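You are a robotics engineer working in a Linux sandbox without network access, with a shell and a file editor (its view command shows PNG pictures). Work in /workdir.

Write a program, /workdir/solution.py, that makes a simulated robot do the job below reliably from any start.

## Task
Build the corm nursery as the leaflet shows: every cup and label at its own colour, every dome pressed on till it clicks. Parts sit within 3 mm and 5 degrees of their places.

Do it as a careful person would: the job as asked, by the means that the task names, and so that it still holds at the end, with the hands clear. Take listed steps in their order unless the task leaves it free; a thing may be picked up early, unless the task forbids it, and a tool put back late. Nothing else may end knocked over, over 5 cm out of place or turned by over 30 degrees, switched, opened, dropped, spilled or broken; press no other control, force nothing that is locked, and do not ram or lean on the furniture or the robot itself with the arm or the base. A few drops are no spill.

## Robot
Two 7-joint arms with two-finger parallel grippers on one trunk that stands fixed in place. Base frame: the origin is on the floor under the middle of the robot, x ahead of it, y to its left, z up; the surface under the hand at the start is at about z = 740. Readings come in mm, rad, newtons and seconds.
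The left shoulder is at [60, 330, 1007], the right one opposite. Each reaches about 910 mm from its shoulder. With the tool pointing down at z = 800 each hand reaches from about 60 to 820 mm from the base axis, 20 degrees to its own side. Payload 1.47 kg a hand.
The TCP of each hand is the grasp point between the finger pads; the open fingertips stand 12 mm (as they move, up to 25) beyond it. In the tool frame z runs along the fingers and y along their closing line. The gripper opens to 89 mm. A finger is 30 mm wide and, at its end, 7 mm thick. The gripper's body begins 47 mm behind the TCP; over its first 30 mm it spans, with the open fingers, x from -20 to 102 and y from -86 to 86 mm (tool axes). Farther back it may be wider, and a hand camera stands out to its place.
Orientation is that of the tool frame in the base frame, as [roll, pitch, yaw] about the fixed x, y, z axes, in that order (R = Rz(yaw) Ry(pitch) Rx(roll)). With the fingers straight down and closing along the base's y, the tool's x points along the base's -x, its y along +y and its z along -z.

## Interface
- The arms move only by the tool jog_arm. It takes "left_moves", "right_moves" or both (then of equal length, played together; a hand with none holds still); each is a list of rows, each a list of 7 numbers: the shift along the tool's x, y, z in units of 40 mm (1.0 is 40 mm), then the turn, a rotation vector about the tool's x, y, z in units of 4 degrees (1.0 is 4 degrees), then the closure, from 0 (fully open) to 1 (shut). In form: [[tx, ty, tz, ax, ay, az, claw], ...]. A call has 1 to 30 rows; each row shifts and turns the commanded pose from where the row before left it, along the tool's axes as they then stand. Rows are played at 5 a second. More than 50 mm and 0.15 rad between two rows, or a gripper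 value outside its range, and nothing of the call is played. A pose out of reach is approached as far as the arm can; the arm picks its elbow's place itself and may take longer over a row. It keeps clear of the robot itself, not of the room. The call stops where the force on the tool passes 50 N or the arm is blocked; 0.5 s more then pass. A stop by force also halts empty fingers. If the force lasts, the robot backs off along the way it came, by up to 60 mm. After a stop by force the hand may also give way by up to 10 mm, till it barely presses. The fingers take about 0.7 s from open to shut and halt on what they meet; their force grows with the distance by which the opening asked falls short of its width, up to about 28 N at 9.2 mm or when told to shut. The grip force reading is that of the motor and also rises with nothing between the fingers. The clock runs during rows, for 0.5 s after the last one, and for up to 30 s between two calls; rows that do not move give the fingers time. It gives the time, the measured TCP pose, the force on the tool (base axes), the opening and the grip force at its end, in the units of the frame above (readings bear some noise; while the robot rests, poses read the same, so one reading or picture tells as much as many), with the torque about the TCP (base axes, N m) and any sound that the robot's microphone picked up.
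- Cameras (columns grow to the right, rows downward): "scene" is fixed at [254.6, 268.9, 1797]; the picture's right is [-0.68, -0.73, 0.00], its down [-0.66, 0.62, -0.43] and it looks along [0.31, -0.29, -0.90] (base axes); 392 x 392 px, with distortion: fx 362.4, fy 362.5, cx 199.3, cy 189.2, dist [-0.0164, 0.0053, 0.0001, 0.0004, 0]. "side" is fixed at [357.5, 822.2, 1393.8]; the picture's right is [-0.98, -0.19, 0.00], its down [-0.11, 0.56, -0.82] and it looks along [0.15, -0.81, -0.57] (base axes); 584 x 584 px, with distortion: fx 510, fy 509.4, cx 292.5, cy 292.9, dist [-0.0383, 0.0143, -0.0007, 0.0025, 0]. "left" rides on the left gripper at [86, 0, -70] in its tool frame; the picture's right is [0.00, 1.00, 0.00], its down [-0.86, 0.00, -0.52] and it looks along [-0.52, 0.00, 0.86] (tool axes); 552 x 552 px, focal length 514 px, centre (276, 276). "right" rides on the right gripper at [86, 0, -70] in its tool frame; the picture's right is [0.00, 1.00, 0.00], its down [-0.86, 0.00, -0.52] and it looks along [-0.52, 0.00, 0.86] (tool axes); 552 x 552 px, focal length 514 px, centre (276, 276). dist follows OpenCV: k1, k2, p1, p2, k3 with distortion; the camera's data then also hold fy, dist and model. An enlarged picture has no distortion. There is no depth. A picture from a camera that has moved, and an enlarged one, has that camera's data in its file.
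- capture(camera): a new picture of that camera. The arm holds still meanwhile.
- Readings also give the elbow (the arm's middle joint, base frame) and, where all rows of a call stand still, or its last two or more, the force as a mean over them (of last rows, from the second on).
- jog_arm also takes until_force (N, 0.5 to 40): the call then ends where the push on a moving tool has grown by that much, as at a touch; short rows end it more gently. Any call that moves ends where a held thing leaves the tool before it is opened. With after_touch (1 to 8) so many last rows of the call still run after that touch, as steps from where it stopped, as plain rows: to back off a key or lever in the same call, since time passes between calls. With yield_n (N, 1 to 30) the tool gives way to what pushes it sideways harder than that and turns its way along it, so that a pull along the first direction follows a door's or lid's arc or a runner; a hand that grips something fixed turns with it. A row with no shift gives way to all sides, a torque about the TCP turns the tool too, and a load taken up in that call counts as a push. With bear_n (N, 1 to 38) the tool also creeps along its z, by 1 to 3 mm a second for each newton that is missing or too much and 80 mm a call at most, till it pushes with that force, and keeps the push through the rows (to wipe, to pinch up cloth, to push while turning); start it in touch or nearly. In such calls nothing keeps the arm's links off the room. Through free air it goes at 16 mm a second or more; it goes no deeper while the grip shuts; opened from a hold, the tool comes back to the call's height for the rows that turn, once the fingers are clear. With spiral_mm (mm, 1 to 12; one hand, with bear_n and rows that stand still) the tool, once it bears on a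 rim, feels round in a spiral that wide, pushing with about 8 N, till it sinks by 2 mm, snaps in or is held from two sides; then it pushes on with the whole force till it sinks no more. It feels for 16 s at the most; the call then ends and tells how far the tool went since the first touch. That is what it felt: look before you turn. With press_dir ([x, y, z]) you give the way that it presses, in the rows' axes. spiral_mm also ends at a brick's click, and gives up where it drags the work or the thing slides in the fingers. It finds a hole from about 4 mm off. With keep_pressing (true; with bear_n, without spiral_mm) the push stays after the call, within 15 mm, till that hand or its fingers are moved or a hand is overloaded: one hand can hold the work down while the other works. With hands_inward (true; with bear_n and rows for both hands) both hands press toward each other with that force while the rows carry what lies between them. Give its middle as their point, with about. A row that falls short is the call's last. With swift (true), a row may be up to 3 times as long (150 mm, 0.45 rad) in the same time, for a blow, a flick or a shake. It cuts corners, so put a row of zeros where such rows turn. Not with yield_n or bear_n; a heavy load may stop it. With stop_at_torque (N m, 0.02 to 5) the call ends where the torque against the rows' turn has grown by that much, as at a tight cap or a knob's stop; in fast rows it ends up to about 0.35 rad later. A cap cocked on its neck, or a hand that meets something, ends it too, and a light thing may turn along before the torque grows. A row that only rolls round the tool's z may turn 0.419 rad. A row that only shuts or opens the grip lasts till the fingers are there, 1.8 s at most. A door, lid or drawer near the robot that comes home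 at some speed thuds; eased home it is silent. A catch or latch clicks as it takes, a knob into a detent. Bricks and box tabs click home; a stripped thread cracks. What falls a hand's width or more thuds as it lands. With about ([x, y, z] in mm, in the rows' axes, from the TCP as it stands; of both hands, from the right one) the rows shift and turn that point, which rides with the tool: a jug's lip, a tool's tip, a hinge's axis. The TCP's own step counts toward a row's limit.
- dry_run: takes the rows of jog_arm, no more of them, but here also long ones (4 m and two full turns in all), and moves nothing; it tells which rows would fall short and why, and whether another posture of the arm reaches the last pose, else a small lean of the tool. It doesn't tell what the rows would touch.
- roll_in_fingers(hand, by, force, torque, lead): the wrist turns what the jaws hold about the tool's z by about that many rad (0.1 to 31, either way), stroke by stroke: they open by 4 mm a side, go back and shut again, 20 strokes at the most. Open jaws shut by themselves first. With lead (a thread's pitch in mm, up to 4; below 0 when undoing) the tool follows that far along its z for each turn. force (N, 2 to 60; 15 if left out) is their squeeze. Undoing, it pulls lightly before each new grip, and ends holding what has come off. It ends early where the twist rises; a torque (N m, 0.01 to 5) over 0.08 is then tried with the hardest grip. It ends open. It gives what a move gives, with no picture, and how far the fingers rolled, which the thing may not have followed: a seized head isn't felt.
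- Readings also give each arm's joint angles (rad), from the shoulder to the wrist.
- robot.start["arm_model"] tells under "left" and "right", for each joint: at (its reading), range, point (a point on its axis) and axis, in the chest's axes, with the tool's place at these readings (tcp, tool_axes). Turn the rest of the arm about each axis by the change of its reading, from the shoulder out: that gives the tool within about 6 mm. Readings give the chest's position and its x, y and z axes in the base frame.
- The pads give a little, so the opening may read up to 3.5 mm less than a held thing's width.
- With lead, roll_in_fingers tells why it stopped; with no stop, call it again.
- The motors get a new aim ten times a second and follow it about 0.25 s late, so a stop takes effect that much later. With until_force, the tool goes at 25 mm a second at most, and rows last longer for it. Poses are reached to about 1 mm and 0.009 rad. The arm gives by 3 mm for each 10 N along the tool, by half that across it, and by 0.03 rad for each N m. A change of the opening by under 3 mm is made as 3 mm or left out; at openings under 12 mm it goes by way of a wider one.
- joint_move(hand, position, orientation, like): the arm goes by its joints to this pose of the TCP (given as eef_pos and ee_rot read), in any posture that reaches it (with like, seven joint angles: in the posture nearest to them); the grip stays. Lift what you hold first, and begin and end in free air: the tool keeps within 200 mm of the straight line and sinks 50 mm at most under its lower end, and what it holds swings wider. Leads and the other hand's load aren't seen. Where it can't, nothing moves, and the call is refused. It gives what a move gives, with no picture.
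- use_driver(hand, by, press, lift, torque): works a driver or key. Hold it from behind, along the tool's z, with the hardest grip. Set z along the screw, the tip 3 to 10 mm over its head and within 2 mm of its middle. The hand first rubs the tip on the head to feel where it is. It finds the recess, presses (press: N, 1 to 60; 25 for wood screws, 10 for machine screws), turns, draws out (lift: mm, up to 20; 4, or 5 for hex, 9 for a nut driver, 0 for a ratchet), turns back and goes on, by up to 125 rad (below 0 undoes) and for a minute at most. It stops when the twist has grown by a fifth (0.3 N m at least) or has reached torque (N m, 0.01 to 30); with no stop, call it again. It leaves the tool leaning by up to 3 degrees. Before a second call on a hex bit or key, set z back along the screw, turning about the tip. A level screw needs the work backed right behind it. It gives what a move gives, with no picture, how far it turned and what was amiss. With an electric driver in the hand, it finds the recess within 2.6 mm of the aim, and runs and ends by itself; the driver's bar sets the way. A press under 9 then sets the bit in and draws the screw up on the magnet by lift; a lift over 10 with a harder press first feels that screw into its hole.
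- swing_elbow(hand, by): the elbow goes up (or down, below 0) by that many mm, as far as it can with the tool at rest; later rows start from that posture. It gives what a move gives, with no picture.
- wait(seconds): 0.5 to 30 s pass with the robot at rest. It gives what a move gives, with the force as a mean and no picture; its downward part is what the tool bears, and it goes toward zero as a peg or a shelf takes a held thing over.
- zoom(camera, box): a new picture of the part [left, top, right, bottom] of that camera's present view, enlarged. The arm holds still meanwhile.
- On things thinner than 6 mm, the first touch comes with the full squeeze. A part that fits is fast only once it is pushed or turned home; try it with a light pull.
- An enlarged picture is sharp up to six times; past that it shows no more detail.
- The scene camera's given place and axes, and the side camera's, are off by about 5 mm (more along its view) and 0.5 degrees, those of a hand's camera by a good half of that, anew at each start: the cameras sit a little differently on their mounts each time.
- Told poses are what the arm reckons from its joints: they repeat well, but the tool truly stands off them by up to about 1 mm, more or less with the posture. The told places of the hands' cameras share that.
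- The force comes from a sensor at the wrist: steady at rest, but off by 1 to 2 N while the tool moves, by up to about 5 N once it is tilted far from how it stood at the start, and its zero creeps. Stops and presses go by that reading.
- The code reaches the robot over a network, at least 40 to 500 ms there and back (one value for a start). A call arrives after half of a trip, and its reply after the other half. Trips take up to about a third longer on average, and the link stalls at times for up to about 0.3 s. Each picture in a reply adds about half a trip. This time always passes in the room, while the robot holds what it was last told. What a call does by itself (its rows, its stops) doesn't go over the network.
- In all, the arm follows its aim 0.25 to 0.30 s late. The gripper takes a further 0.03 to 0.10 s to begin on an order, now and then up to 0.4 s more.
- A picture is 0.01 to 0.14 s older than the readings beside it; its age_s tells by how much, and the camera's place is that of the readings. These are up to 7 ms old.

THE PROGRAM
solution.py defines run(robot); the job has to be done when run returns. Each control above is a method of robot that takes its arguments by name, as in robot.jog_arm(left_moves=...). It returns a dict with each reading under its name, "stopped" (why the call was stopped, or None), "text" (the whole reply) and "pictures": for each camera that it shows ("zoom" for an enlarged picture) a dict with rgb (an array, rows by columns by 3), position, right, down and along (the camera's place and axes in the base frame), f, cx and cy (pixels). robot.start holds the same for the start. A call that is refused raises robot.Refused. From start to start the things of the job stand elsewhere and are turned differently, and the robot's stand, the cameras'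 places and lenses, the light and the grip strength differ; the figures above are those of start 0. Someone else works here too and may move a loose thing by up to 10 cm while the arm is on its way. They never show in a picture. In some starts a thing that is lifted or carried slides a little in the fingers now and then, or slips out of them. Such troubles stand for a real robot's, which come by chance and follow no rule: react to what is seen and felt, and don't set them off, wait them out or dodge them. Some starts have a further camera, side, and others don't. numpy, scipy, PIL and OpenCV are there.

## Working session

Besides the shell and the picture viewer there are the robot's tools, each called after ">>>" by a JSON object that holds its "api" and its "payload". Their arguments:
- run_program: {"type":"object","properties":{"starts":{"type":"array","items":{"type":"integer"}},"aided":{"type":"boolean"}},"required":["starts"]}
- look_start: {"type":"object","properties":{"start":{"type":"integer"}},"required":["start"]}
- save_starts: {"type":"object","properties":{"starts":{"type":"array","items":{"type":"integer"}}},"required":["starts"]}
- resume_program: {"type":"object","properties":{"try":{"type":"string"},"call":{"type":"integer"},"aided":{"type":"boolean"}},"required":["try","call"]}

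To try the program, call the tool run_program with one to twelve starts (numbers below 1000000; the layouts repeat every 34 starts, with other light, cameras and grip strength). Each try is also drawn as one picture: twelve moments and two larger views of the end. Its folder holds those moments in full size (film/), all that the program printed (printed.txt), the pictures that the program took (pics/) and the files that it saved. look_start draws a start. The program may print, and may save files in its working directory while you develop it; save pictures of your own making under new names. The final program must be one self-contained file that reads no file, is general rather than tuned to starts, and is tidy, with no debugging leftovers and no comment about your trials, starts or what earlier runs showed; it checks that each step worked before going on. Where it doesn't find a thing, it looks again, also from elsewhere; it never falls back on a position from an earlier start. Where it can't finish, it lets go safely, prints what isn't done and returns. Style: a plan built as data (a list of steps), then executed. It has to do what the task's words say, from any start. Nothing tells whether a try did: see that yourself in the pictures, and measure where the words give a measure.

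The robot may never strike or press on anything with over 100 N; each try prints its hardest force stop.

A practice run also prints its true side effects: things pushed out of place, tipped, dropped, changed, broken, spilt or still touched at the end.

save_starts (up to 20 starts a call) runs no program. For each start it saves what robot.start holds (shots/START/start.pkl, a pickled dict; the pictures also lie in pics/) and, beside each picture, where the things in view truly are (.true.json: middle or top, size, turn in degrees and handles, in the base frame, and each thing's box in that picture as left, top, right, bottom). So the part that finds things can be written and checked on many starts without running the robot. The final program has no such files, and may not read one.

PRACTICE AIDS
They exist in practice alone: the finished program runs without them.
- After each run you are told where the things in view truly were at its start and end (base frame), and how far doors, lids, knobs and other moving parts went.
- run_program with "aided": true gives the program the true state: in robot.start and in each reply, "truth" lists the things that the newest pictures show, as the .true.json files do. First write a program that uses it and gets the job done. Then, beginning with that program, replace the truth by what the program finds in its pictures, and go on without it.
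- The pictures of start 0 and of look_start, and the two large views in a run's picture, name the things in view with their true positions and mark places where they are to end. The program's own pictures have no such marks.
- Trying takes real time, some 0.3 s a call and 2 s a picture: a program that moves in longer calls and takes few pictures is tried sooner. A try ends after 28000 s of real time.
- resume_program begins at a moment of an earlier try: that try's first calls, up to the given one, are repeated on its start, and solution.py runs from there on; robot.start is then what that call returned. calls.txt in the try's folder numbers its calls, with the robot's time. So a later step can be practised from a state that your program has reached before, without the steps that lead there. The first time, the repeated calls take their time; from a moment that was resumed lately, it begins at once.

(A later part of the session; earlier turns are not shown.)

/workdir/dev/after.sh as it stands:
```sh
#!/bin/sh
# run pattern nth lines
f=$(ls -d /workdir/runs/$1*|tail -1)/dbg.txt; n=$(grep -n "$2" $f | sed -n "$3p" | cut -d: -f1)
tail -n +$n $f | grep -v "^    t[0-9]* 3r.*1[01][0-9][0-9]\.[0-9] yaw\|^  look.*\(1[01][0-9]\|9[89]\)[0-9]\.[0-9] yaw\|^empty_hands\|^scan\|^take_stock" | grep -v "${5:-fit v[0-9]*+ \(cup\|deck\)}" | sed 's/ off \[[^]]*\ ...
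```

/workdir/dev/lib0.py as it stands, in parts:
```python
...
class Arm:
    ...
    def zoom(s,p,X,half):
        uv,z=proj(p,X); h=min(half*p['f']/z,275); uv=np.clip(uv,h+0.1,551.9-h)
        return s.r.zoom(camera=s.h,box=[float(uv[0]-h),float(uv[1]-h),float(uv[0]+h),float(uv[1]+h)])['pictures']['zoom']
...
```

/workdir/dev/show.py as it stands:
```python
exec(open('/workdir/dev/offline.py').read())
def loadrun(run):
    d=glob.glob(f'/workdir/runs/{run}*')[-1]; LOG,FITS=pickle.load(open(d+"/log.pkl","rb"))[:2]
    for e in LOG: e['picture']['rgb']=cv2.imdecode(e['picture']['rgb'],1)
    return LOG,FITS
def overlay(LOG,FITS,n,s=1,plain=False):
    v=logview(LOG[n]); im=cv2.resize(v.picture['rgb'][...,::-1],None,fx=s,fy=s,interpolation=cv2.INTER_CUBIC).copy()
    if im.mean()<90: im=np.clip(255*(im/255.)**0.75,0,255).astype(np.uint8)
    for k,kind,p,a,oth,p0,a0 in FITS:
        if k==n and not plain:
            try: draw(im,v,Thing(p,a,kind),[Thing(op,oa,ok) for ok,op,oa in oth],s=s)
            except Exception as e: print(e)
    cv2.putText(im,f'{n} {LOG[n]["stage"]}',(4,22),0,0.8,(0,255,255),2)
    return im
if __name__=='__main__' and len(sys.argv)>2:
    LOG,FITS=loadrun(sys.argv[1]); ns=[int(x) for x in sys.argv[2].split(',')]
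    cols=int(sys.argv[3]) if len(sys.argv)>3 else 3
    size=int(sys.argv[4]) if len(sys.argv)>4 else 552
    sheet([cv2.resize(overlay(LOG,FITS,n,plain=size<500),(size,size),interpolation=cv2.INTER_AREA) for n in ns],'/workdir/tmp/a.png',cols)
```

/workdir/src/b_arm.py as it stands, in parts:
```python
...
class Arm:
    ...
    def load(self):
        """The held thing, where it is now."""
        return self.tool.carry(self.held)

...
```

```bash
cd /workdir && python3 dev/show.py 021_start55 83,84,85,87,88,91,95,111 4 400; n=$(grep -n "DROP dome" runs/021_start55/dbg.txt | head -1 | cut -d: -f1); head -$n runs/021_start55/dbg.txt | tail -42 | grep -v "^    fit" | sed 's/ off \[[^]]*\]//' | cut -c1-190
```

```text
    t856 11r unti4.0 (589.3 57.6 864.6 yaw 8.7 lean 0.5) F [0.4, 0.0, 1.1] op 16.1 ['touch']
    t859 10r bear10 (589.7 57.7 864.2 yaw 8.6 lean 0.2) F [-2.0, -1.7, 10.9] op 16.1 
    t862 10r bear21 (591.5 58.7 862.7 yaw 8.6 lean 0.4) F [-5.1, -5.0, 21.9] op 16.1 ['heard: snap'][0.5 0.8 0.2 1.3 -0.2 1.1 0.6]
    t864 3r  (591.0 58.2 863.2 yaw 8.6 lean 0.3) F [0.3, 0.3, 0.5] op 33.6 
    t867 3r  (589.6 58.0 898.4 yaw 8.6 lean 0.3) F [0.3, 0.2, 0.3] op 33.6 
  look 81 right (590.1 58.2 907.8 yaw 8.6 lean 0.4) q[0.5 0.7 0.2 1.2 -0.2 1.3 0.6]
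choose_way ['dome on purple cup 2']
  left cost 0.4 (348.1 -84.8 740.0 yaw -0.0 lean 0.0) pick (348.1 -84.8 809.0 yaw -10.0 lean 0.0) direct
pick 
    t879 3r  (520.7 619.2 1109.9 yaw 20.1 lean 0.5) F [0.8, -1.0, 0.4] op 88.8 
  look 82 left (348.8 -84.9 854.7 yaw -10.0 lean 0.1) q[0.9 0.3 0.0 2.1 -0.0 0.8 0.8]
    t887 3r  (347.6 -85.1 854.2 yaw -9.9 lean 0.1) F [0.5, -0.9, 0.4] op 33.6 
    t889 10r unti5.0 (347.4 -85.1 809.2 yaw -9.9 lean 0.1) F [0.6, -0.8, 0.5] op 33.6 
    t891 3r  (347.4 -85.1 809.4 yaw -9.9 lean 0.1) F [0.5, -0.9, 0.6] op 16.1 
put 
  look 83 left (566.0 -13.5 934.2 yaw -0.8 lean 0.4) q[0.7 0.5 -0.1 1.4 0.0 1.2 0.6]
    t898 3r  (589.0 -12.7 934.2 yaw -0.8 lean 0.6) F [0.6, -1.0, 0.5] op 16.1 
    t901 12r unti5.0 (589.2 -12.8 877.4 yaw -0.8 lean 0.7) F [0.8, -1.3, 0.6] op 16.1 
    t902 3r  (589.4 -12.8 877.8 yaw -0.8 lean 0.6) F [0.6, -1.2, 0.8] op 16.1 
    t905 11r unti4.0 (589.5 -11.9 864.7 yaw -0.8 lean 0.5) F [1.0, -1.5, 1.2] op 16.1 ['touch']
    t908 10r bear10 (590.9 -12.7 864.7 yaw -0.8 lean 0.2) F [-1.0, -0.2, 9.8] op 16.1 
    t911 10r bear21 (591.7 -14.1 863.1 yaw -0.8 lean 0.3) F [-4.5, 2.1, 20.6] op 16.1 ['heard: snap'][0.7 0.7 -0.1 1.4 0.1 1.1 0.5]
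    t913 3r  (591.1 -13.8 863.4 yaw -0.8 lean 0.3) F [0.6, -0.7, 0.6] op 33.6 
    t916 3r  (589.5 -11.9 898.0 yaw -0.8 lean 0.5) F [0.9, -0.8, 0.7] op 33.6 
  look 84 left (590.0 -12.5 907.9 yaw -0.8 lean 0.6) q[0.6 0.6 -0.1 1.4 0.1 1.2 0.5]
choose_way ['dome on purple cup 3']
  left cost 0.4 (307.3 -171.1 740.0 yaw 0.0 lean 0.0) pick (307.3 -171.1 809.0 yaw -20.0 lean 0.0) direct
pick 
  look 85 left (307.1 -170.5 854.6 yaw -20.4 lean 0.1) q[1.0 0.4 0.1 1.8 -0.0 0.9 0.8]
    t925 3r  (307.1 -170.5 854.8 yaw -19.9 lean 0.1) F [0.4, -0.5, 0.7] op 34.0 
    t928 10r unti5.0 (307.1 -170.6 809.5 yaw -19.9 lean 0.1) F [0.8, -1.0, 0.8] op 34.0 
    t930 3r  (307.1 -170.6 809.7 yaw -19.9 lean 0.2) F [0.6, -0.9, 1.0] op 15.6 
put 
DROP dome at (567.7 -78.6 864.6 yaw 9.0 lean 0.2)
```

View /workdir/tmp/a.png

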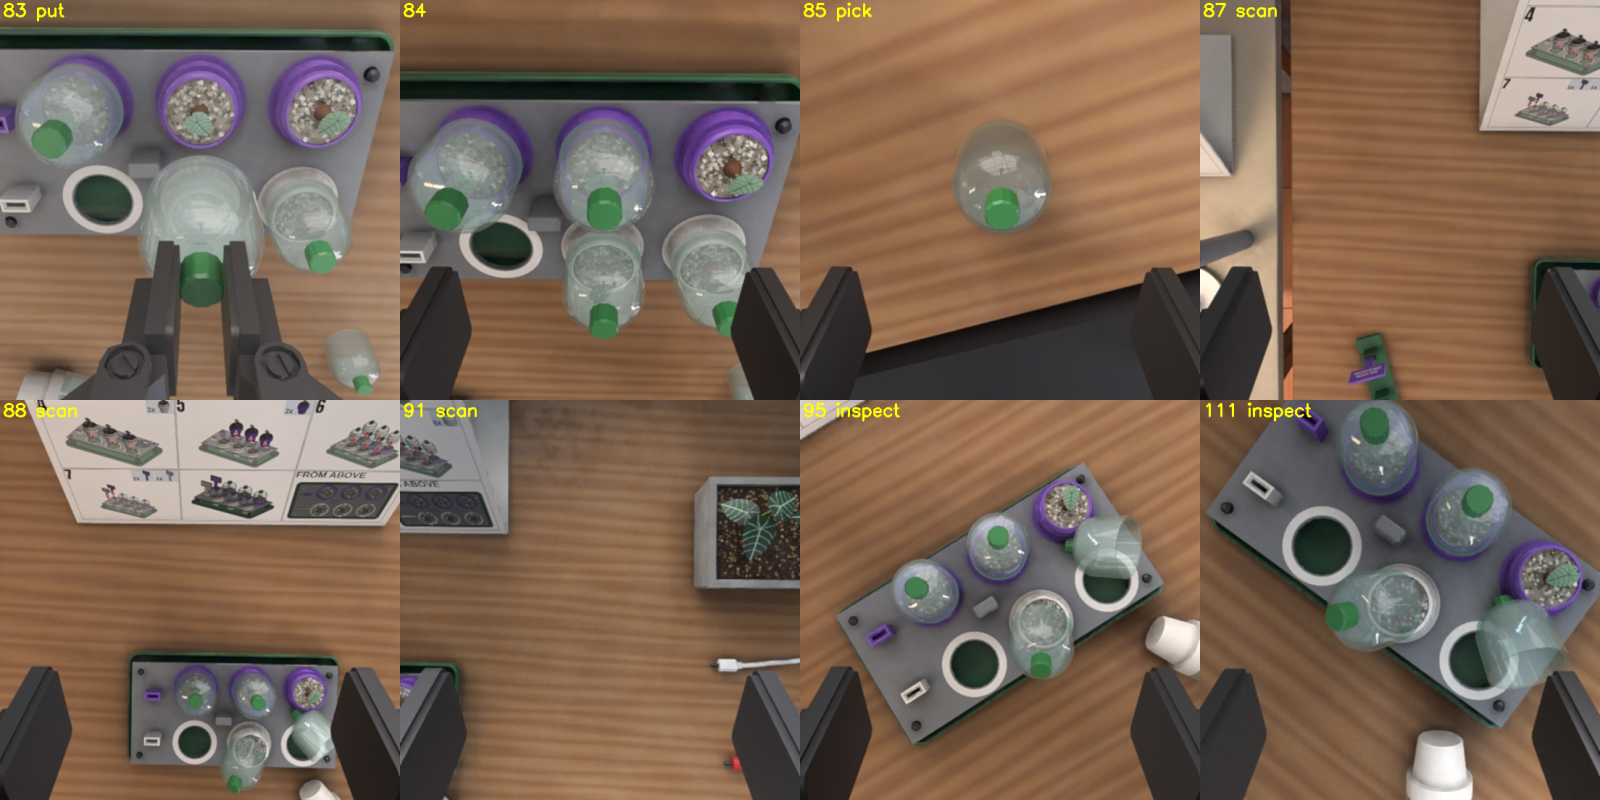

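```bash
cd /workdir && python3 dev/show.py 021_start55 71,72,74,75,77,78,80,81 4 400; n=$(grep -n "dome on white cup 1" runs/021_start55/dbg.txt | head -1 | cut -d: -f1); tail -n +$n runs/021_start55/dbg.txt | head -100 | grep "look\|choose\|cost\|post\|heard\|v7[0-9] dome" | sed 's/ off \[[^]]*\]//' | cut -c1-150
```

```text
choose_way ['dome on white cup 1']
  right cost -0.0 (601.6 -302.1 740.0 yaw -0.0 lean 0.0) pick (601.6 -302.1 809.0 yaw -0.0 lean 0.0) direct
  look 70 right (602.0 -302.5 854.6 yaw -0.4 lean 0.1) q[0.0 0.4 0.0 1.9 0.0 0.9 0.1]
    fit v70 dome (601.9 -300.8 740.0 yaw -0.0 lean 0.0) d [0.2 0.2 0. ] r [-0. -0.  0.] m 0.86
  look 71 right (496.6 52.3 909.3 yaw 9.1 lean 0.3) q[0.5 0.4 0.2 1.7 -0.1 1.1 0.6]
    fit v71 dome (496.5 52.8 839.4 yaw 9.0 lean 0.6) d [-0.5 -0.4  0.4] r [ 0.1  0.4 -0. ] m 0.71
    fit v71 dome (496.6 52.8 840.4 yaw 9.0 lean 0.8) d [ 0.1 -0.3  0.5] r [0.3 0.6 0. ] m 0.62
    t753 10r bear21 (519.5 57.7 863.0 yaw 9.0 lean 0.4) F [-5.5, -4.1, 20.4] op 16.1 ['heard: snap'][0.5 0.5 0.2 1.6 -0.1 1.0 0.6]
  look 72 right (518.5 55.6 906.9 yaw 9.1 lean 0.4) q[0.5 0.5 0.2 1.6 -0.1 1.1 0.6]
    fit v72 dome (517.7 56.8 794.5 yaw -91.0 lean 0.4) d [-0.  -0.2  0.5] r [-0.3  0.2 -0. ] m 0.69
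choose_way ['dome on white cup 2']
  right cost 0.0 (717.6 -184.7 740.0 yaw -0.0 lean 0.0) pick (717.6 -184.7 809.0 yaw -10.0 lean 0.0) direct
  look 73 right (716.7 -185.2 853.0 yaw -10.1 lean 0.1) q[0.2 0.8 0.1 1.2 -0.1 1.2 0.4]
    fit v73 dome (716.6 -183.5 740.0 yaw -0.0 lean 0.0) d [ 0.1 -0.   0. ] r [ 0. -0. -0.] m 0.82
  look 74 right (494.3 -18.2 907.4 yaw 8.9 lean 0.4) q[0.4 0.3 0.2 1.9 -0.1 1.0 0.5]
    fit v74 dome (493.6 -18.0 838.7 yaw 19.1 lean 0.3) d [-0.4 -0.   0.4] r [-0.1  0.1 -0. ] m 0.66
    fit v74 dome (493.5 -18.0 838.2 yaw 19.1 lean 0.1) d [ 0.4 -0.1 -0.1] r [-0.1  0.5  0. ] m 0.70
    t790 10r bear21 (517.9 -11.7 862.1 yaw 8.8 lean 0.3) F [-7.0, -4.6, 20.0] op 15.6 ['heard: snap'][0.4 0.4 0.2 1.8 -0.1 0.9 0.5]
  look 75 right (517.1 -12.3 908.5 yaw 8.8 lean 0.2) q[0.4 0.3 0.2 1.8 -0.1 1.0 0.5]
    fit v75 dome (516.5 -12.4 794.1 yaw -91.0 lean 0.3) d [ 0.1 -0.2  0.1] r [-0.3  0.1 -0. ] m 0.67
choose_way ['dome on white cup 3']
  right cost 0.1 (484.6 -328.0 740.0 yaw 0.0 lean 0.0) pick (484.6 -328.0 809.0 yaw 0.0 lean 0.0) direct
  look 76 right (485.1 -328.2 853.5 yaw 0.3 lean 0.2) q[0.1 0.0 -0.0 2.4 0.0 0.8 -0.0]
    fit v76 dome (484.4 -327.7 740.0 yaw 0.0 lean 0.0) d [-0.2 -0.2  0. ] r [-0. -0.  0.] m 0.82
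  look 77 right (493.9 -82.5 907.2 yaw -0.9 lean 0.1) q[0.3 0.2 0.2 2.0 -0.0 1.0 0.6]
    fit v77 dome (493.9 -82.6 838.5 yaw -1.2 lean 0.2) d [ 0.6  0.2 -0.1] r [-0.2  0.3  0. ] m 0.65
    fit v77 dome (493.9 -82.6 838.5 yaw -1.2 lean 0.2) d [ 0.6  0.2 -0.1] r [-0.2  0.3  0. ] m 0.65
    t820 11r unti4.0 (516.8 -82.6 864.2 yaw -1.0 lean 0.1) F [-0.1, 0.4, 1.3] op 15.6 ['heard: pop', 'touch'][0.3 0.3 0.2 2.0 -0.1 0.9 0.6]
    t826 10r bear21 (518.3 -81.5 862.5 yaw -1.1 lean 0.5) F [-5.7, -2.7, 20.8] op 15.6 ['heard: snap'][0.3 0.3 0.2 2.0 -0.1 0.9 0.6]
  look 78 right (516.2 -83.5 908.6 yaw -1.1 lean 0.3) q[0.3 0.2 0.2 1.9 -0.1 1.0 0.6]
    fit v78 dome (516.1 -81.8 794.2 yaw -91.1 lean 0.2) d [0.3 0.1 0.2] r [-0.2  0.1 -0. ] m 0.74
choose_way ['dome on purple cup 1']
  right cost 0.1 (544.9 -192.7 740.0 yaw 0.0 lean 0.0) pick (544.9 -192.7 809.0 yaw 0.0 lean 0.0) direct
  look 79 right (544.9 -193.2 854.0 yaw 0.1 lean 0.2) q[0.2 0.3 0.1 2.1 -0.0 0.8 0.3]
    fit v79 dome (544.5 -192.3 740.0 yaw -0.0 lean 0.0) d [ 0.2 -0.2  0. ] r [ 0. -0. -0.] m 0.64
  look 80 right (568.2 52.6 933.5 yaw 8.7 lean 0.2) q[0.5 0.6 0.2 1.3 -0.1 1.3 0.6]
    t862 10r bear21 (591.5 58.7 862.7 yaw 8.6 lean 0.4) F [-5.1, -5.0, 21.9] op 16.1 ['heard: snap'][0.5 0.8 0.2 1.3 -0.2 1.1 0.6]
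  look 81 right (590.1 58.2 907.8 yaw 8.6 lean 0.4) q[0.5 0.7 0.2 1.2 -0.2 1.3 0.6]
choose_way ['dome on purple cup 2']
  left cost 0.4 (348.1 -84.8 740.0 yaw -0.0 lean 0.0) pick (348.1 -84.8 809.0 yaw -10.0 lean 0.0) direct
  look 82 left (348.8 -84.9 854.7 yaw -10.0 lean 0.1) q[0.9 0.3 0.0 2.1 -0.0 0.8 0.8]
```

View /workdir/tmp/a.png

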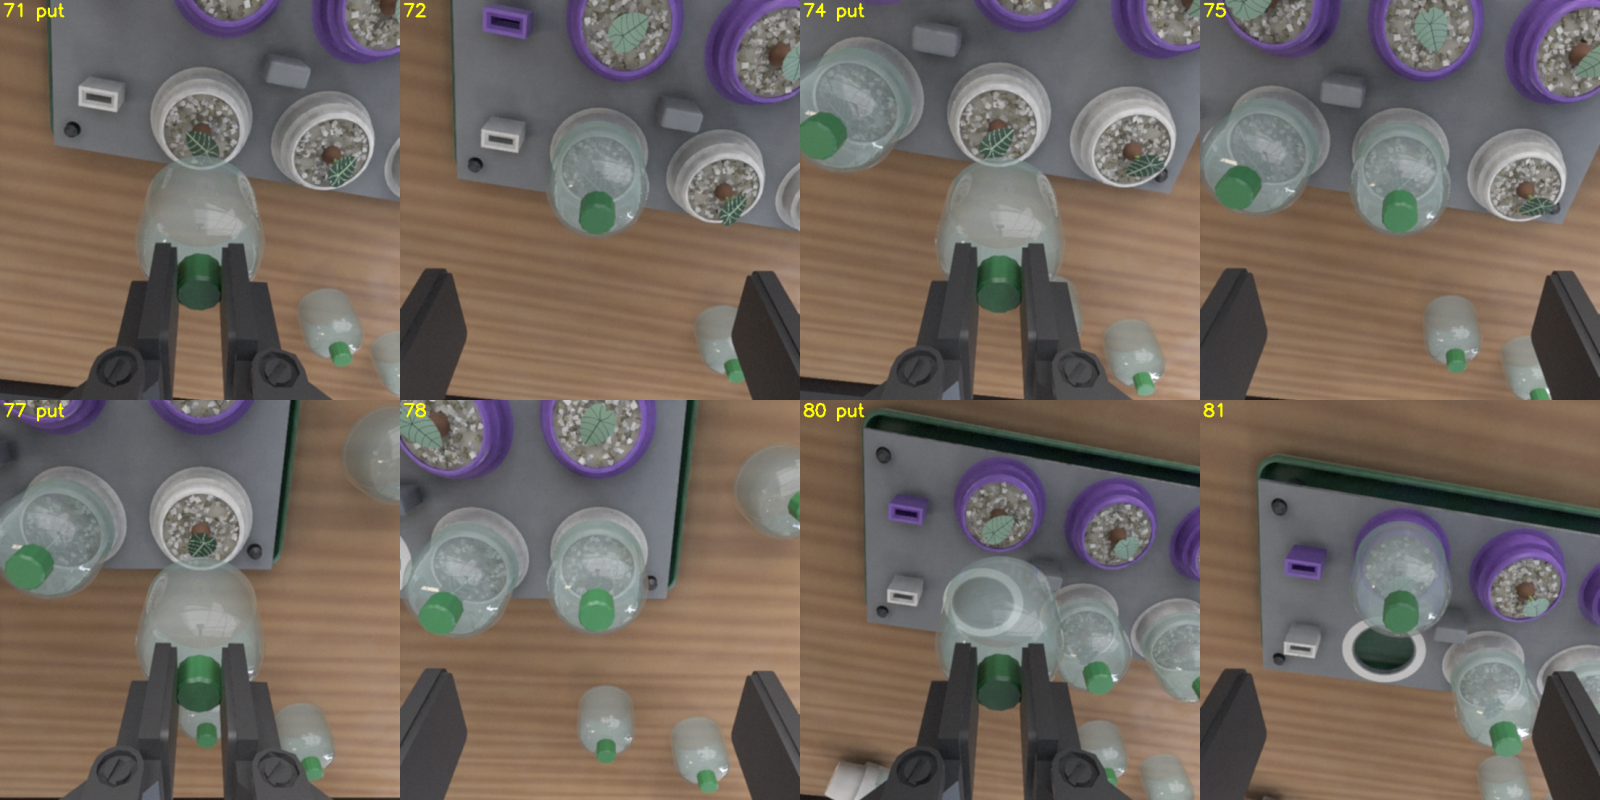

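```bash
cd /workdir && grep -h "heard" runs/02*/dbg.txt runs/01*/dbg.txt | grep -o "heard: [a-z, ]*" | sort | uniq -c; grep -n "heard" runs/021_start55/dbg.txt | grep -v snap | cut -c1-200 | head; grep -l "pop" runs/*/dbg.txt; n=$(grep -n "heard: pop" runs/021_start55/dbg.txt | head -1 | cut -d: -f1); sed -n "$((n-12)),$((n+32))p" runs/021_start55/dbg.txt | cut -c1-170
```

```text
      1 heard: pop
     51 heard: snap
      1 heard: thud
387:    t820 11r unti4.0 (516.8 -82.6 864.2 yaw -1.0 lean 0.1) off [0.6 0.3 8.5] F [-0.1, 0.4, 1.3] op 15.6 ['heard: pop', 'touch'][0.3 0.3 0.2 2.0 -0.1 0.9 0.6]
runs/021_start55/dbg.txt
    t803 3r  (485.1 -328.3 853.7 yaw 0.3 lean 0.2) off [ 0.7 -0.6 -0.1] F [0.1, 0.4, 0.4] op 34.4 
    t806 9r unti5.0 (485.2 -328.1 808.6 yaw 0.3 lean 0.3) off [ 0.5 -0.2 -0.4] F [0.1, 0.1, 0.4] op 34.4 
    t807 3r  (484.9 -328.0 808.8 yaw 0.3 lean 0.2) off [ 0.2 -0.1 -0.2] F [0.2, 0.3, 0.5] op 15.6 
put 
  look 77 right (493.9 -82.5 907.2 yaw -0.9 lean 0.1) q[0.3 0.2 0.2 2.0 -0.0 1.0 0.6]
    fit v77 dome (493.9 -82.6 838.5 yaw -1.2 lean 0.2) d [ 0.6  0.2 -0.1] r [-0.2  0.3  0. ] m 0.65
    fit v77 dome (493.9 -82.6 838.5 yaw -1.2 lean 0.2) d [ 0.6  0.2 -0.1] r [-0.2  0.3  0. ] m 0.65
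    fit v77 deck (553.0 6.4 777.0 yaw -91.1 lean 0.0) d [-0.3  0.2  0. ] r [-0.   0.   0.3] m 0.92
    fit v77 cup (516.0 -82.9 753.0 yaw -0.0 lean 0.0) d [ 0.7  0.  -0. ] r [-0.  0. -0.] m 0.79
    t814 3r  (516.5 -82.5 906.8 yaw -1.0 lean 0.1) off [ 0.3  0.4 -0.8] F [0.2, 0.2, 0.3] op 15.6 
    t816 7r unti5.0 (516.4 -82.9 876.8 yaw -1.0 lean 0.1) off [ 0.1 -0.2  0.4] F [0.2, 0.3, 0.4] op 15.6 
    t817 3r  (516.4 -82.9 876.7 yaw -1.0 lean 0.1) off [0.3 0.  0. ] F [0.2, 0.4, 0.3] op 15.6 
    t820 11r unti4.0 (516.8 -82.6 864.2 yaw -1.0 lean 0.1) off [0.6 0.3 8.5] F [-0.1, 0.4, 1.3] op 15.6 ['heard: pop', 'touch'][0.3 0.3 0.2 2.0 -0.1 0.9 0.6]
    t823 10r bear10 (517.3 -82.3 863.5 yaw -1.0 lean 0.1) off [ 0.5  0.3 -0.7] F [-2.2, -0.3, 10.0] op 15.6 
    t826 10r bear21 (518.3 -81.5 862.5 yaw -1.1 lean 0.5) off [1.5 1.1 5.2] F [-5.7, -2.7, 20.8] op 15.6 ['heard: snap'][0.3 0.3 0.2 2.0 -0.1 0.9 0.6]
    t828 3r  (517.3 -81.9 862.6 yaw -1.1 lean 0.5) off [ 0.5  0.7 13. ] F [0.2, 0.2, 0.4] op 33.6 
  look 78 right (516.2 -83.5 908.6 yaw -1.1 lean 0.3) q[0.3 0.2 0.2 1.9 -0.1 1.0 0.6]
    fit v78 dome (516.1 -81.8 794.2 yaw -91.1 lean 0.2) d [0.3 0.1 0.2] r [-0.2  0.1 -0. ] m 0.74
choose_way ['dome on purple cup 1']
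  right cost 0.1 (544.9 -192.7 740.0 yaw 0.0 lean 0.0) pick (544.9 -192.7 809.0 yaw 0.0 lean 0.0) direct
pick 
  look 79 right (544.9 -193.2 854.0 yaw 0.1 lean 0.2) q[0.2 0.3 0.1 2.1 -0.0 0.8 0.3]
    fit v79 dome (544.5 -192.3 740.0 yaw -0.0 lean 0.0) d [ 0.2 -0.2  0. ] r [ 0. -0. -0.] m 0.64
    t838 3r  (544.8 -191.9 853.8 yaw 0.1 lean 0.2) off [ 0.3  0.4 -0.2] F [0.3, 0.2, 0.5] op 33.6 
    t840 10r unti5.0 (544.5 -192.4 808.9 yaw 0.1 lean 0.1) off [-0.1 -0.2 -0. ] F [0.3, 0.2, 0.3] op 33.6 
    t842 3r  (544.5 -192.3 809.1 yaw 0.1 lean 0.1) off [-0.1 -0.1  0.2] F [0.3, 0.1, 0.6] op 16.1 
put 
  look 80 right (568.2 52.6 933.5 yaw 8.7 lean 0.2) q[0.5 0.6 0.2 1.3 -0.1 1.3 0.6]
    fit v80 dome (567.9 53.3 864.1 yaw 8.6 lean 0.4) d [ 0.2 -0.5  0.3] r [0.1 0.4 0. ] m 0.58
    fit v80 dome (568.8 53.2 866.8 yaw 8.6 lean 1.3) d [ 0.4 -0.3 -0.4] r [ 0.1  0.4 -0. ] m 0.49
    fit v80 deck (552.2 7.5 777.0 yaw -90.8 lean 0.0) d [-0.2 -0.2  0. ] r [ 0.  -0.  -0.1] m 0.71
    fit v80 cup (588.7 57.2 753.0 yaw -0.0 lean 0.0) d [-0.2  0.2  0. ] r [-0. -0. -0.] m 0.71
    t849 3r  (589.3 56.2 932.7 yaw 8.7 lean 0.5) off [ 0.2 -0.7 -0.5] F [0.1, 0.2, 0.2] op 16.1 
    t852 12r unti5.0 (588.8 56.2 876.7 yaw 8.7 lean 0.5) off [-0.4 -0.4 -0.5] F [0.1, 0.0, 0.2] op 16.1 
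    t853 3r  (589.2 57.3 876.5 yaw 8.7 lean 0.5) off [-0.1 -0.  -0.9] F [0.0, 0.3, 0.2] op 16.1 
    t856 11r unti4.0 (589.3 57.6 864.6 yaw 8.7 lean 0.5) off [0.1 0.3 8.6] F [0.4, 0.0, 1.1] op 16.1 ['touch']
    t859 10r bear10 (589.7 57.7 864.2 yaw 8.6 lean 0.2) off [ 0.4  0.1 -0.4] F [-2.0, -1.7, 10.9] op 16.1 
    t862 10r bear21 (591.5 58.7 862.7 yaw 8.6 lean 0.4) off [2.2 1.1 5.3] F [-5.1, -5.0, 21.9] op 16.1 ['heard: snap'][0.5 0.8 0.2 1.3 -0.2 1.1 0.6]
    t864 3r  (591.0 58.2 863.2 yaw 8.6 lean 0.3) off [ 1.7  0.6 14.1] F [0.3, 0.3, 0.5] op 33.6 
    t867 3r  (589.6 58.0 898.4 yaw 8.6 lean 0.3) off [0.3 0.4 0.2] F [0.3, 0.2, 0.3] op 33.6 
  look 81 right (590.1 58.2 907.8 yaw 8.6 lean 0.4) q[0.5 0.7 0.2 1.2 -0.2 1.3 0.6]
    fit v81 dome (590.0 57.7 793.9 yaw -90.8 lean 0.5) d [ 0.1  0.1 -0.1] r [ 0.  -0.5 -0. ] m 0.80
choose_way ['dome on purple cup 2']
  left cost 0.4 (348.1 -84.8 740.0 yaw -0.0 lean 0.0) pick (348.1 -84.8 809.0 yaw -10.0 lean 0.0) direct
pick 
```

```bash
cd /workdir && grep -n "" runs/021_start55/calls.txt | awk -F'[ :]+' '1' | sed -n 1,3p | cut -c1-200; grep -n "pop" runs/021_start55/calls.txt | cut -c1-220; grep -n " 7[4-9][0-9]\.[0-9] s\| 8[0-2][0-9]\.[0-9] s" runs/021_start55/calls.txt | cut -c1-120 | head -50
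```

```text
1:1 1.4 s jog_arm
2:2 5.0 s joint_move
3:3 6.4 s jog_arm
352:352 740.0 s capture
353:353 741.8 s jog_arm
354:354 744.0 s jog_arm
355:355 745.3 s jog_arm
356:356 747.9 s jog_arm
357:357 750.6 s jog_arm
358:358 753.4 s jog_arm
359:359 755.8 s jog_arm
360:360 757.4 s jog_arm
361:361 759.4 s jog_arm
362:362 759.5 s capture
363:363 765.2 s jog_arm
364:364 765.4 s capture
365:365 767.0 s jog_arm
366:366 769.6 s jog_arm
367:367 771.2 s jog_arm
368:368 776.0 s jog_arm
369:369 776.2 s capture
370:370 778.0 s jog_arm
371:371 780.1 s jog_arm
372:372 781.5 s jog_arm
373:373 784.0 s jog_arm
374:374 786.8 s jog_arm
375:375 789.6 s jog_arm
376:376 792.0 s jog_arm
377:377 793.6 s jog_arm
378:378 795.6 s jog_arm
379:379 795.8 s capture
380:380 801.2 s jog_arm
381:381 801.3 s capture
382:382 802.9 s jog_arm
383:383 805.5 s jog_arm
384:384 807.2 s jog_arm
385:385 811.8 s jog_arm
386:386 812.0 s capture
387:387 813.9 s jog_arm
388:388 816.0 s jog_arm
389:389 817.4 s jog_arm
390:390 820.0 s jog_arm
391:391 823.0 s jog_arm
392:392 825.7 s jog_arm
393:393 828.2 s jog_arm
394:394 829.7 s jog_arm
```

```bash
cd /workdir && cp solution.py tmp/solution_drops.py && cat > solution.py <<'EOF'
import numpy as np, cv2
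def run(robot):
    p=robot.capture(camera='scene')['pictures']['scene']
    d=np.array([517,0,800.])-p['position']; u=p['cx']+p['f']*(d@p['right'])/(d@p['along']); v=p['cy']+p['f']*(d@p['down'])/(d@p['along'])
    ims=[]
    for k in range(12):
        r=robot.zoom(camera='scene',box=[int(u-55),int(v-55),int(u+55),int(v+55)])
        im=cv2.resize(r['pictures']['zoom']['rgb'][...,::-1],(380,380),interpolation=cv2.INTER_AREA)
        w=robot.wait(seconds=2 if k<8 else 25)
        cv2.putText(im,str(w['t']),(5,25),0,0.8,(0,255,255),2); ims.append(im)
        print(w['t'],[l for l in w['text'].splitlines() if l.startswith('heard')])
    cv2.imwrite('watch.png',np.vstack([np.hstack(ims[i:i+4]) for i in (0,4,8)]))
EOF
```

```text
(no output)
```

>>> {"api": "resume_program", "payload": {"try": "021_start55", "call": 386}}

```text
start 55: the program ran to its end; ended at 940 s after 25 calls; force stops 0; side effects: cn dome4 is still touched; picture: runs/022_start55/film.png
truly, at the start (base frame, mm): nursery base middle [552.0, 6.0, 750.0], turned -91.0 degrees; deck leg middle [427.0, -355.0, 760.0], turned 35.0 degrees; deck leg middle [649.0, -378.0, 760.0], turned -50.0 degrees; deck leg middle [718.0, -242.0, 760.0], turned -28.0 degrees; deck leg middle [677.0, -297.0, 760.0], turned -121.0 degrees; cup deck middle [722.0, 0.0, 754.0], turned -90.0 degrees; white corm cup middle [396.0, 48.0, 776.0], turned -146.0 degrees; white corm cup middle [596.0, 304.0, 776.0], turned 126.0 degrees; white corm cup middle [696.0, 194.0, 776.0], turned 107.0 degrees; white name label middle [443.0, 352.0, 787.0], turned -75.0 degrees; purple corm cup middle [408.0, 247.0, 776.0], turned -174.0 degrees; purple corm cup middle [597.0, 211.0, 776.0], turned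 -113.0 degrees; purple corm cup middle [687.0, 340.0, 776.0], turned -101.0 degrees; purple name label middle [501.0, 368.0, 787.0], turned -75.0 degrees; clear dome middle [348.0, -85.0, 767.0], turned 172.0 degrees; clear dome middle [545.0, -193.0, 767.0], turned -8.0 degrees
truly, at the end (base frame, mm): nursery base middle [552.0, 6.0, 750.0], turned -91.0 degrees; deck leg middle [500.0, 128.0, 766.0], turned 84.0 degrees; deck leg middle [497.0, -114.0, 766.0], turned -72.0 degrees; deck leg middle [608.0, 127.0, 766.0], turned -109.0 degrees; deck leg middle [605.0, -115.0, 766.0], turned -102.0 degrees; cup deck middle [553.0, 7.0, 791.0], turned -91.0 degrees; white corm cup middle [518.0, -12.0, 789.0], turned -48.0 degrees; white corm cup middle [519.0, 58.0, 789.0], turned 64.0 degrees; white corm cup middle [517.0, -83.0, 789.0], turned 150.0 degrees; white name label middle [443.0, 352.0, 787.0], turned -75.0 degrees; purple corm cup middle [589.0, -84.0, 789.0], turned 145.0 degrees; purple corm cup middle [590.0, -14.0, 789.0], turned -154.0 degrees; purple corm cup middle [591.0, 57.0, 789.0], turned -52.0 degrees; purple name label middle [501.0, 368.0, 787.0], turned -75.0 degrees; clear dome middle [348.0, -85.0, 767.0], turned 172.0 degrees; clear dome middle [545.0, -193.0, 767.0], turned -8.0 degrees
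815.4 []
818.4 []
821.3 []
824.3 []
827.2 []
830.2 []
833.2 []
836.2 []
862.1 []
888.0 []
914.0 []
939.9 []
```

```bash
cd /workdir && cat > solution.py <<'EOF'
import numpy as np, cv2
def run(robot):
    ims=[]
    for cam in ('scene','side'):
      try:
        p=robot.capture(camera=cam)['pictures'][cam]
        d=np.array([490,30,800.])-p['position']; u=p['cx']+p['f']*(d@p['right'])/(d@p['along']); v=p['cy']+p['f']*(d@p['down'])/(d@p['along']); h=int(p['f']/5)
        r=robot.zoom(camera=cam,box=[int(u-h),int(v-h),int(u+h),int(v+h)])
        ims.append(cv2.resize(r['pictures']['zoom']['rgb'][...,::-1],(560,560),interpolation=cv2.INTER_AREA))
      except Exception as e: print(e)
    cv2.imwrite('watch.png',np.hstack(ims))
EOF
```

```text
(no output)
```

>>> {"api": "resume_program", "payload": {"try": "021_start55", "call": 390}}

```text
start 55: the program ran to its end; ended at 821 s after 4 calls; force stops 0; side effects: cn dome4 is still touched; picture: runs/023_start55/film.png
truly, at the start (base frame, mm): nursery base middle [552.0, 6.0, 750.0], turned -91.0 degrees; deck leg middle [427.0, -355.0, 760.0], turned 35.0 degrees; deck leg middle [649.0, -378.0, 760.0], turned -50.0 degrees; deck leg middle [718.0, -242.0, 760.0], turned -28.0 degrees; deck leg middle [677.0, -297.0, 760.0], turned -121.0 degrees; cup deck middle [722.0, 0.0, 754.0], turned -90.0 degrees; white corm cup middle [396.0, 48.0, 776.0], turned -146.0 degrees; white corm cup middle [596.0, 304.0, 776.0], turned 126.0 degrees; white corm cup middle [696.0, 194.0, 776.0], turned 107.0 degrees; white name label middle [443.0, 352.0, 787.0], turned -75.0 degrees; purple corm cup middle [408.0, 247.0, 776.0], turned -174.0 degrees; purple corm cup middle [597.0, 211.0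, 776.0], turned -113.0 degrees; purple corm cup middle [687.0, 340.0, 776.0], turned -101.0 degrees; purple name label middle [501.0, 368.0, 787.0], turned -75.0 degrees; clear dome middle [348.0, -85.0, 767.0], turned 172.0 degrees; clear dome middle [545.0, -193.0, 767.0], turned -8.0 degrees
truly, at the end (base frame, mm): nursery base middle [552.0, 6.0, 750.0], turned -91.0 degrees; deck leg middle [500.0, 128.0, 766.0], turned 82.0 degrees; deck leg middle [497.0, -114.0, 766.0], turned -73.0 degrees; deck leg middle [605.0, -115.0, 766.0], turned -100.0 degrees; cup deck middle [552.0, 7.0, 791.0], turned -91.0 degrees; white corm cup middle [516.0, -13.0, 789.0], turned -58.0 degrees; white corm cup middle [253.0, 155.0, 765.0], turned -21.0 degrees; white corm cup middle [516.0, -83.0, 789.0], turned 146.0 degrees; white name label middle [443.0, 352.0, 787.0], turned -75.0 degrees; purple corm cup middle [588.0, -83.0, 789.0], turned 145.0 degrees; purple corm cup middle [588.0, -13.0, 789.0], turned -147.0 degrees; purple corm cup middle [589.0, 57.0, 789.0], turned -54.0 degrees; purple name label middle [501.0, 368.0, 787.0], turned -75.0 degrees; clear dome middle [348.0, -85.0, 767.0], turned 172.0 degrees; clear dome middle [545.0, -193.0, 767.0], turned -8.0 degrees; clear dome middle [516.0, -13.0, 823.0], turned -60.0 degrees
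```

View /workdir/runs/023_start55/watch.png

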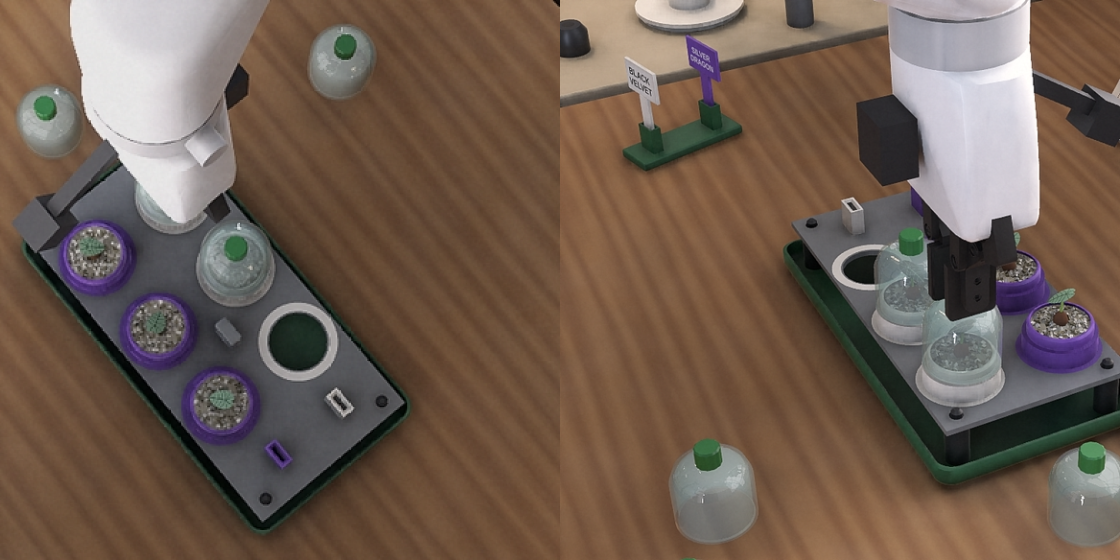

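```bash
cd /workdir && cat > solution.py <<'EOF'
import numpy as np, cv2
def run(robot):
    for k in range(8):
        r=robot.capture(camera='scene')
        if k==0: print(r['truth'][1])
        print(round(r['t']),' '.join(f"{t['name'].split()[-1]}:{t['middle'][2]:.0f}/{t['turn']:.0f}" if 'turn' in t else str(t.keys()) for t in r['truth'] if 'middle' in t and 480<t['middle'][0]<620 and abs(t['middle'][1])<140)[:330])
        robot.wait(seconds=8)
EOF
python3 - <<'EOF'
import json,glob
f=glob.glob('/workdir/shots/0/pics/*scene*.true.json')[0]
d=json.load(open(f)); print(type(d), str(d)[:500])
EOF
```

```text
<class 'dict'> {'time_s': 0.0, 'things': [{'name': 'nursery base', 'centre': [390.0, -61.0, 750.0], 'size': [284.0, 150.0, 20.0], 'yaw': -3.0, 'tilt': 0, 'foot_top_z': [740.0, 760.0], 'box': [220, 194, 300, 294]}, {'name': 'deck leg', 'centre': [612.0, -316.0, 760.0], 'size': [16.0, 16.0, 40.0], 'yaw': 52.0, 'tilt': 0, 'foot_top_z': [740.0, 780.0], 'box': [251, 141, 257, 150]}, {'name': 'deck leg', 'centre': [356.0, -342.0, 760.0], 'size': [16.0, 16.0, 40.0], 'yaw': -97.0, 'tilt': 0, 'foot_top_z': [740.0, 780.
```

```bash
cd /workdir && cat > solution.py <<'EOF'
import numpy as np, cv2
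def run(robot):
    for k in range(7):
        r=robot.capture(camera='scene'); T=r['truth']; T=T['things'] if isinstance(T,dict) else T
        print(round(r['t']),' '.join(f"{t['name'].split()[-1][0]}{t['centre'][0]:.0f},{t['centre'][1]:.0f},{t['centre'][2]:.0f}/{t['yaw']:.0f}/{t['tilt']:.0f}" for t in T if 480<t['centre'][0]<620 and abs(t['centre'][1])<140))
        robot.wait(seconds=[1,1,1,8,20,20,1][k])
EOF
```

```text
(no output)
```

>>> {"api": "resume_program", "payload": {"try": "021_start55", "call": 386, "aided": true}}

```text
start 55: the program crashed; ended at 812 s after 1 calls; force stops 0; side effects: cn dome4 is still touched; picture: runs/024_start55/film.png
truly, at the start (base frame, mm): nursery base middle [552.0, 6.0, 750.0], turned -91.0 degrees; deck leg middle [427.0, -355.0, 760.0], turned 35.0 degrees; deck leg middle [649.0, -378.0, 760.0], turned -50.0 degrees; deck leg middle [718.0, -242.0, 760.0], turned -28.0 degrees; deck leg middle [677.0, -297.0, 760.0], turned -121.0 degrees; cup deck middle [722.0, 0.0, 754.0], turned -90.0 degrees; white corm cup middle [396.0, 48.0, 776.0], turned -146.0 degrees; white corm cup middle [596.0, 304.0, 776.0], turned 126.0 degrees; white corm cup middle [696.0, 194.0, 776.0], turned 107.0 degrees; white name label middle [443.0, 352.0, 787.0], turned -75.0 degrees; purple corm cup middle [408.0, 247.0, 776.0], turned -174.0 degrees; purple corm cup middle [597.0, 211.0, 776.0], turned -113.0 degrees; purple corm cup middle [687.0, 340.0, 776.0], turned -101.0 degrees; purple name label middle [501.0, 368.0, 787.0], turned -75.0 degrees; clear dome middle [348.0, -85.0, 767.0], turned 172.0 degrees; clear dome middle [545.0, -193.0, 767.0], turned -8.0 degrees
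truly, at the end (base frame, mm): nursery base middle [552.0, 6.0, 750.0], turned -91.0 degrees; deck leg middle [500.0, 128.0, 766.0], turned 84.0 degrees; deck leg middle [497.0, -114.0, 766.0], turned -72.0 degrees; deck leg middle [605.0, -115.0, 766.0], turned -102.0 degrees; cup deck middle [553.0, 7.0, 791.0], turned -91.0 degrees; white corm cup middle [518.0, -12.0, 789.0], turned -48.0 degrees; white corm cup middle [519.0, 58.0, 789.0], turned 64.0 degrees; white corm cup middle [517.0, -83.0, 789.0], turned 150.0 degrees; white name label middle [443.0, 352.0, 787.0], turned -75.0 degrees; purple corm cup middle [589.0, -84.0, 789.0], turned 145.0 degrees; purple corm cup middle [590.0, -14.0, 789.0], turned -154.0 degrees; purple corm cup middle [591.0, 57.0, 789.0], turned -52.0 degrees; purple name label middle [501.0, 368.0, 787.0], turned -75.0 degrees; clear dome middle [348.0, -85.0, 767.0], turned 172.0 degrees; clear dome middle [545.0, -193.0, 767.0], turned -8.0 degrees; clear dome middle [518.0, -12.0, 822.0], turned -49.0 degrees
Traceback (most recent call last):
  File "solution.py", line 5, in run
    print(round(r['t']),' '.join(f"{t['name'].split()[-1][0]}{t['centre'][0]:.0f},{t['centre'][1]:.0f},{t['centre'][2]:.0f}/{t['yaw']:.0f}/{t['tilt']:.0f}" for t in T if 480<t['centre'][0]<620 and abs(t['centre'][1])<140))
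                ~^^^^^
KeyError: 't'
```

```bash
cd /workdir && cp tmp/solution_drops.py solution.py; dev/after.sh 021_start52 "DROP label" 1 26 "fit v[0-9]*+ \(cup\|deck\|dome\)"; grep "^    t.*\[" runs/021_start52/dbg.txt | tail -12 | head -4 | cut -c1-330; echo; dev/after.sh 021_start54 "DROP dome" 1 40 "fit v[0-9]*+ \(cup\|deck\)\|^  look\|^base\|^inspect"
```

```text
DROP label at (603.6 449.3 867.9 yaw 97.3 lean 0.4)
    t1302 3r  (603.0 449.5 949.8 yaw -82.7 lean 0.4) F [0.4, -0.3, 0.3] op 0.0 
!! put: test drop
    t1303 3r  (603.0 449.5 949.8 yaw -82.7 lean 0.4) F [0.4, -0.2, 0.4] op 8.1 
base 406,7 0.83; stand 634,454 0.77; labelp 663,460 0.68
inspect 
search ['label', 'white']
   hints [(564, 420, 742, 0.64), (170, -494, 742, 0.16), (534, -528, 742, 0.16)]
posture left [-1.6 -0.4 2.2 1.5 0.4 1.4 -0.2] -> [-0.3 0.1 -0.0 1.8 0.2 1.2 -1.5] True None
  look 146 left (566.3 414.9 872.7 yaw -64.7 lean 11.6)
  look 147 left (543.0 416.2 871.2 yaw 10.0 lean 24.0)
  look 148 left (564.8 426.0 872.8 yaw 85.2 lean 12.0)
  look 149 left (596.5 425.4 868.8 yaw 10.2 lean 0.1)
   hints [(564, 418, 745, 0.67), (544, 568, 742, 0.51), (636, 434, 865, 0.13)]
   pose from [564. 418. 745.] 12s
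    fit v146+ label (509.7 444.2 743.0 yaw 63.6 lean 88.7) d [-54.3  26.2  -2. ] r [83.  43.4 56.1] m 0.72
choose_way ['white label in its socket']
  left cost 59.8 (509.7 444.2 743.0 yaw 63.6 lean 88.7) pick (570.0 412.3 772.7 yaw -19.8 lean 39.4) DETOUR rel 50 low 42 gap 8 aside 0.0
pick 
  look 150 left (570.2 412.2 817.9 yaw -19.7 lean 39.6)
    fit v150 label (507.7 446.3 743.0 yaw 64.1 lean 88.7) d [-0.5 -0.1  0. ] r [-0.  -0.   0.5] m 0.77
    t1427 3r  (568.1 414.6 818.0 yaw -19.7 lean 39.6) F [-0.1, 0.0, 0.9] op 51.4 
    t1430 8r unti5.0 (568.0 415.1 780.0 yaw -19.2 lean 39.6) F [-0.1, -0.3, 0.6] op 51.4 
    t1432 10r unti3.0 (568.4 414.9 771.3 yaw -19.2 lean 39.4) F [0.1, -0.3, 1.0] op 51.4 ['touch']
    t1433 3r  (568.3 414.5 771.9 yaw -19.0 lean 39.4) F [-0.7, -0.5, 3.5] op 44.0 
set_down 
    t1472 4r  (593.3 446.3 982.2 yaw 98.9 lean 3.1) off [ -1.3   0.4 -26.5] F [0.1, 0.1, 0.6] op 3.0 ['left hand out of reach, approached as far as the arm can: row 1 (row 1: joint 6 at its end (1 is at the shoulder); short by 10.0 mm and 0.0 rad)'][-0.4 1.0 0.8 0.5 2.5 -1.7 -1.4]
    t1473 3r  (590.9 445.3 990.8 yaw 98.9 lean 3.2) off [ -3.7  -0.6 -17.9] F [-0.3, 0.1, 0.7] op 3.0 ['left hand out of reach, approached as far as the arm can: row 1 (row 1: joint 6 at its end (1 is at the shoulder); short by 19.0 mm and 0.0 rad)'][-0.3 1.0 0.7 0.5 2.6 -1.7 -1.5]
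    t1474 4r  (589.2 445.1 998.2 yaw 98.9 lean 3.6) off [ -1.7  -0.2 -27.6] F [0.1, 0.2, 0.1] op 3.0 ['left hand out of reach, approached as far as the arm can: row 1 (row 1: joint 6 at its end (1 is at the shoulder); short by 10.0 mm and 0.0 rad)'][-0.3 1.0 0.6 0.5 2.6 -1.7 -1.5]
    t1475 3r  (588.5 444.7 1002.1 yaw 98.9 lean 3.7) off [ -2.4  -0.6 -23.7] F [0.2, -0.2, -0.1] op 3.0 ['left hand out of reach, approached as far as the arm can: row 1 (row 1: joint 6 at its end (1 is at the shoulder); short by 24.0 mm and 0.0 rad)'][-0.3 1.0 0.6 0.5 2.6 -1.7 -1.5]

DROP dome at (705.5 -305.4 843.1 yaw 0.5 lean 0.0)
    t1157 3r  (705.6 -305.6 912.2 yaw 0.9 lean 0.2) F [0.4, 0.6, 0.0] op 0.0 
!! put: test drop
    t1158 3r  (705.6 -305.6 912.2 yaw 0.9 lean 0.2) F [0.5, 0.4, 0.2] op 7.9 
search ['dome']
   hints [(760, -420, 760, 0.57), (532, -570, 760, 0.31), (176, -508, 760, 0.24)]
   hints [(758, -418, 760, 0.81), (792, -478, 760, 0.8), (776, -590, 760, 0.47)]
   pose from [ 758. -418.  760.] 19s
    fit v129+ dome (760.3 -395.5 765.2 yaw 89.0 lean 90.1) d [ 2.3 22.5  5.2] r [ 70.1  68.8 -70. ] m 0.76
choose_way ['dome on white cup 1']
  right cost 47.8 (760.3 -395.5 765.2 yaw 89.0 lean 90.1) pick (759.9 -413.5 778.8 yaw -91.0 lean 0.1) DETOUR rel 90 low 3 gap 18 aside 0.0
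pick 
    fit v133 dome (760.3 -395.3 765.2 yaw 89.1 lean 90.1) d [0.1 0.2 0. ] r [-0.   0.   0.1] m 0.46
    t1295 3r  (760.1 -413.7 823.9 yaw -91.0 lean 0.1) F [0.0, 0.4, -0.2] op 67.7 
    t1298 10r unti5.0 (759.5 -413.2 786.1 yaw -91.1 lean 0.0) F [-0.5, 0.3, 0.4] op 67.7 ['touch']
!! pick: the hand met something on its way to the dome
    t1300 3r  (760.2 -413.2 786.8 yaw -91.0 lean 0.1) F [0.4, 0.3, 0.0] op 75.6 
search ['dome']
   hints [(760, -420, 760, 0.57), (534, -570, 760, 0.32), (176, -508, 760, 0.24)]
   hints [(758, -418, 760, 0.81), (792, -478, 760, 0.8), (634, -498, 760, 0.38)]
   pose from [ 758. -418.  760.] 14s
    fit v146+ dome (760.2 -395.3 765.3 yaw 89.1 lean 90.1) d [ 2.2 22.7  5.3] r [ 70.   68.9 -69.9] m 0.75
choose_way ['dome on white cup 1']
  right cost 53.8 (760.2 -395.3 765.3 yaw 89.1 lean 90.1) pick (760.0 -413.4 778.9 yaw -90.9 lean 0.1) DETOUR rel 90 low 3 gap 18 aside 0.0
pick 
    fit v150 dome (760.2 -395.6 765.3 yaw 89.0 lean 90.1) d [-0.  -0.3  0. ] r [ 0.  -0.  -0.1] m 0.47
    t1434 3r  (760.1 -413.4 823.9 yaw -91.1 lean 0.3) F [0.6, 0.5, -0.2] op 67.7 
    t1437 9r unti5.0 (759.7 -414.2 785.0 yaw -91.2 lean 0.4) F [-0.7, 0.1, 0.1] op 67.7 ['touch']
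!! pick: the hand met something on its way to the dome
    t1438 3r  (759.9 -413.7 785.8 yaw -91.3 lean 0.1) F [-2.2, -0.4, 1.2] op 75.6 
search ['dome']
   hints [(760, -420, 760, 0.57), (532, -570, 760, 0.31), (170, -508, 760, 0.25)]
   hints [(758, -418, 760, 0.81), (792, -478, 760, 0.79), (634, -498, 760, 0.38)]
   pose from [ 758. -418.  760.] 19s
    fit v163+ dome (760.3 -395.6 765.5 yaw -90.9 lean 89.9) d [ 2.3 22.4  5.5] r [ 69.8  68.8 -70. ] m 0.75
choose_way ['dome on white cup 1']
  right cost 53.7 (760.3 -395.6 765.5 yaw -90.9 lean 89.9) pick (753.4 -410.2 780.1 yaw -85.8 lean 31.4) DETOUR rel 80 low -4 gap 18 aside 0.0
pick 
    fit v167 dome (758.9 -394.8 765.5 yaw -93.7 lean 89.9) d [-0.2  0.2  0. ] r [ 0.  -0.   0.2] m 0.22
!! pick: the dome isn't where it was
```

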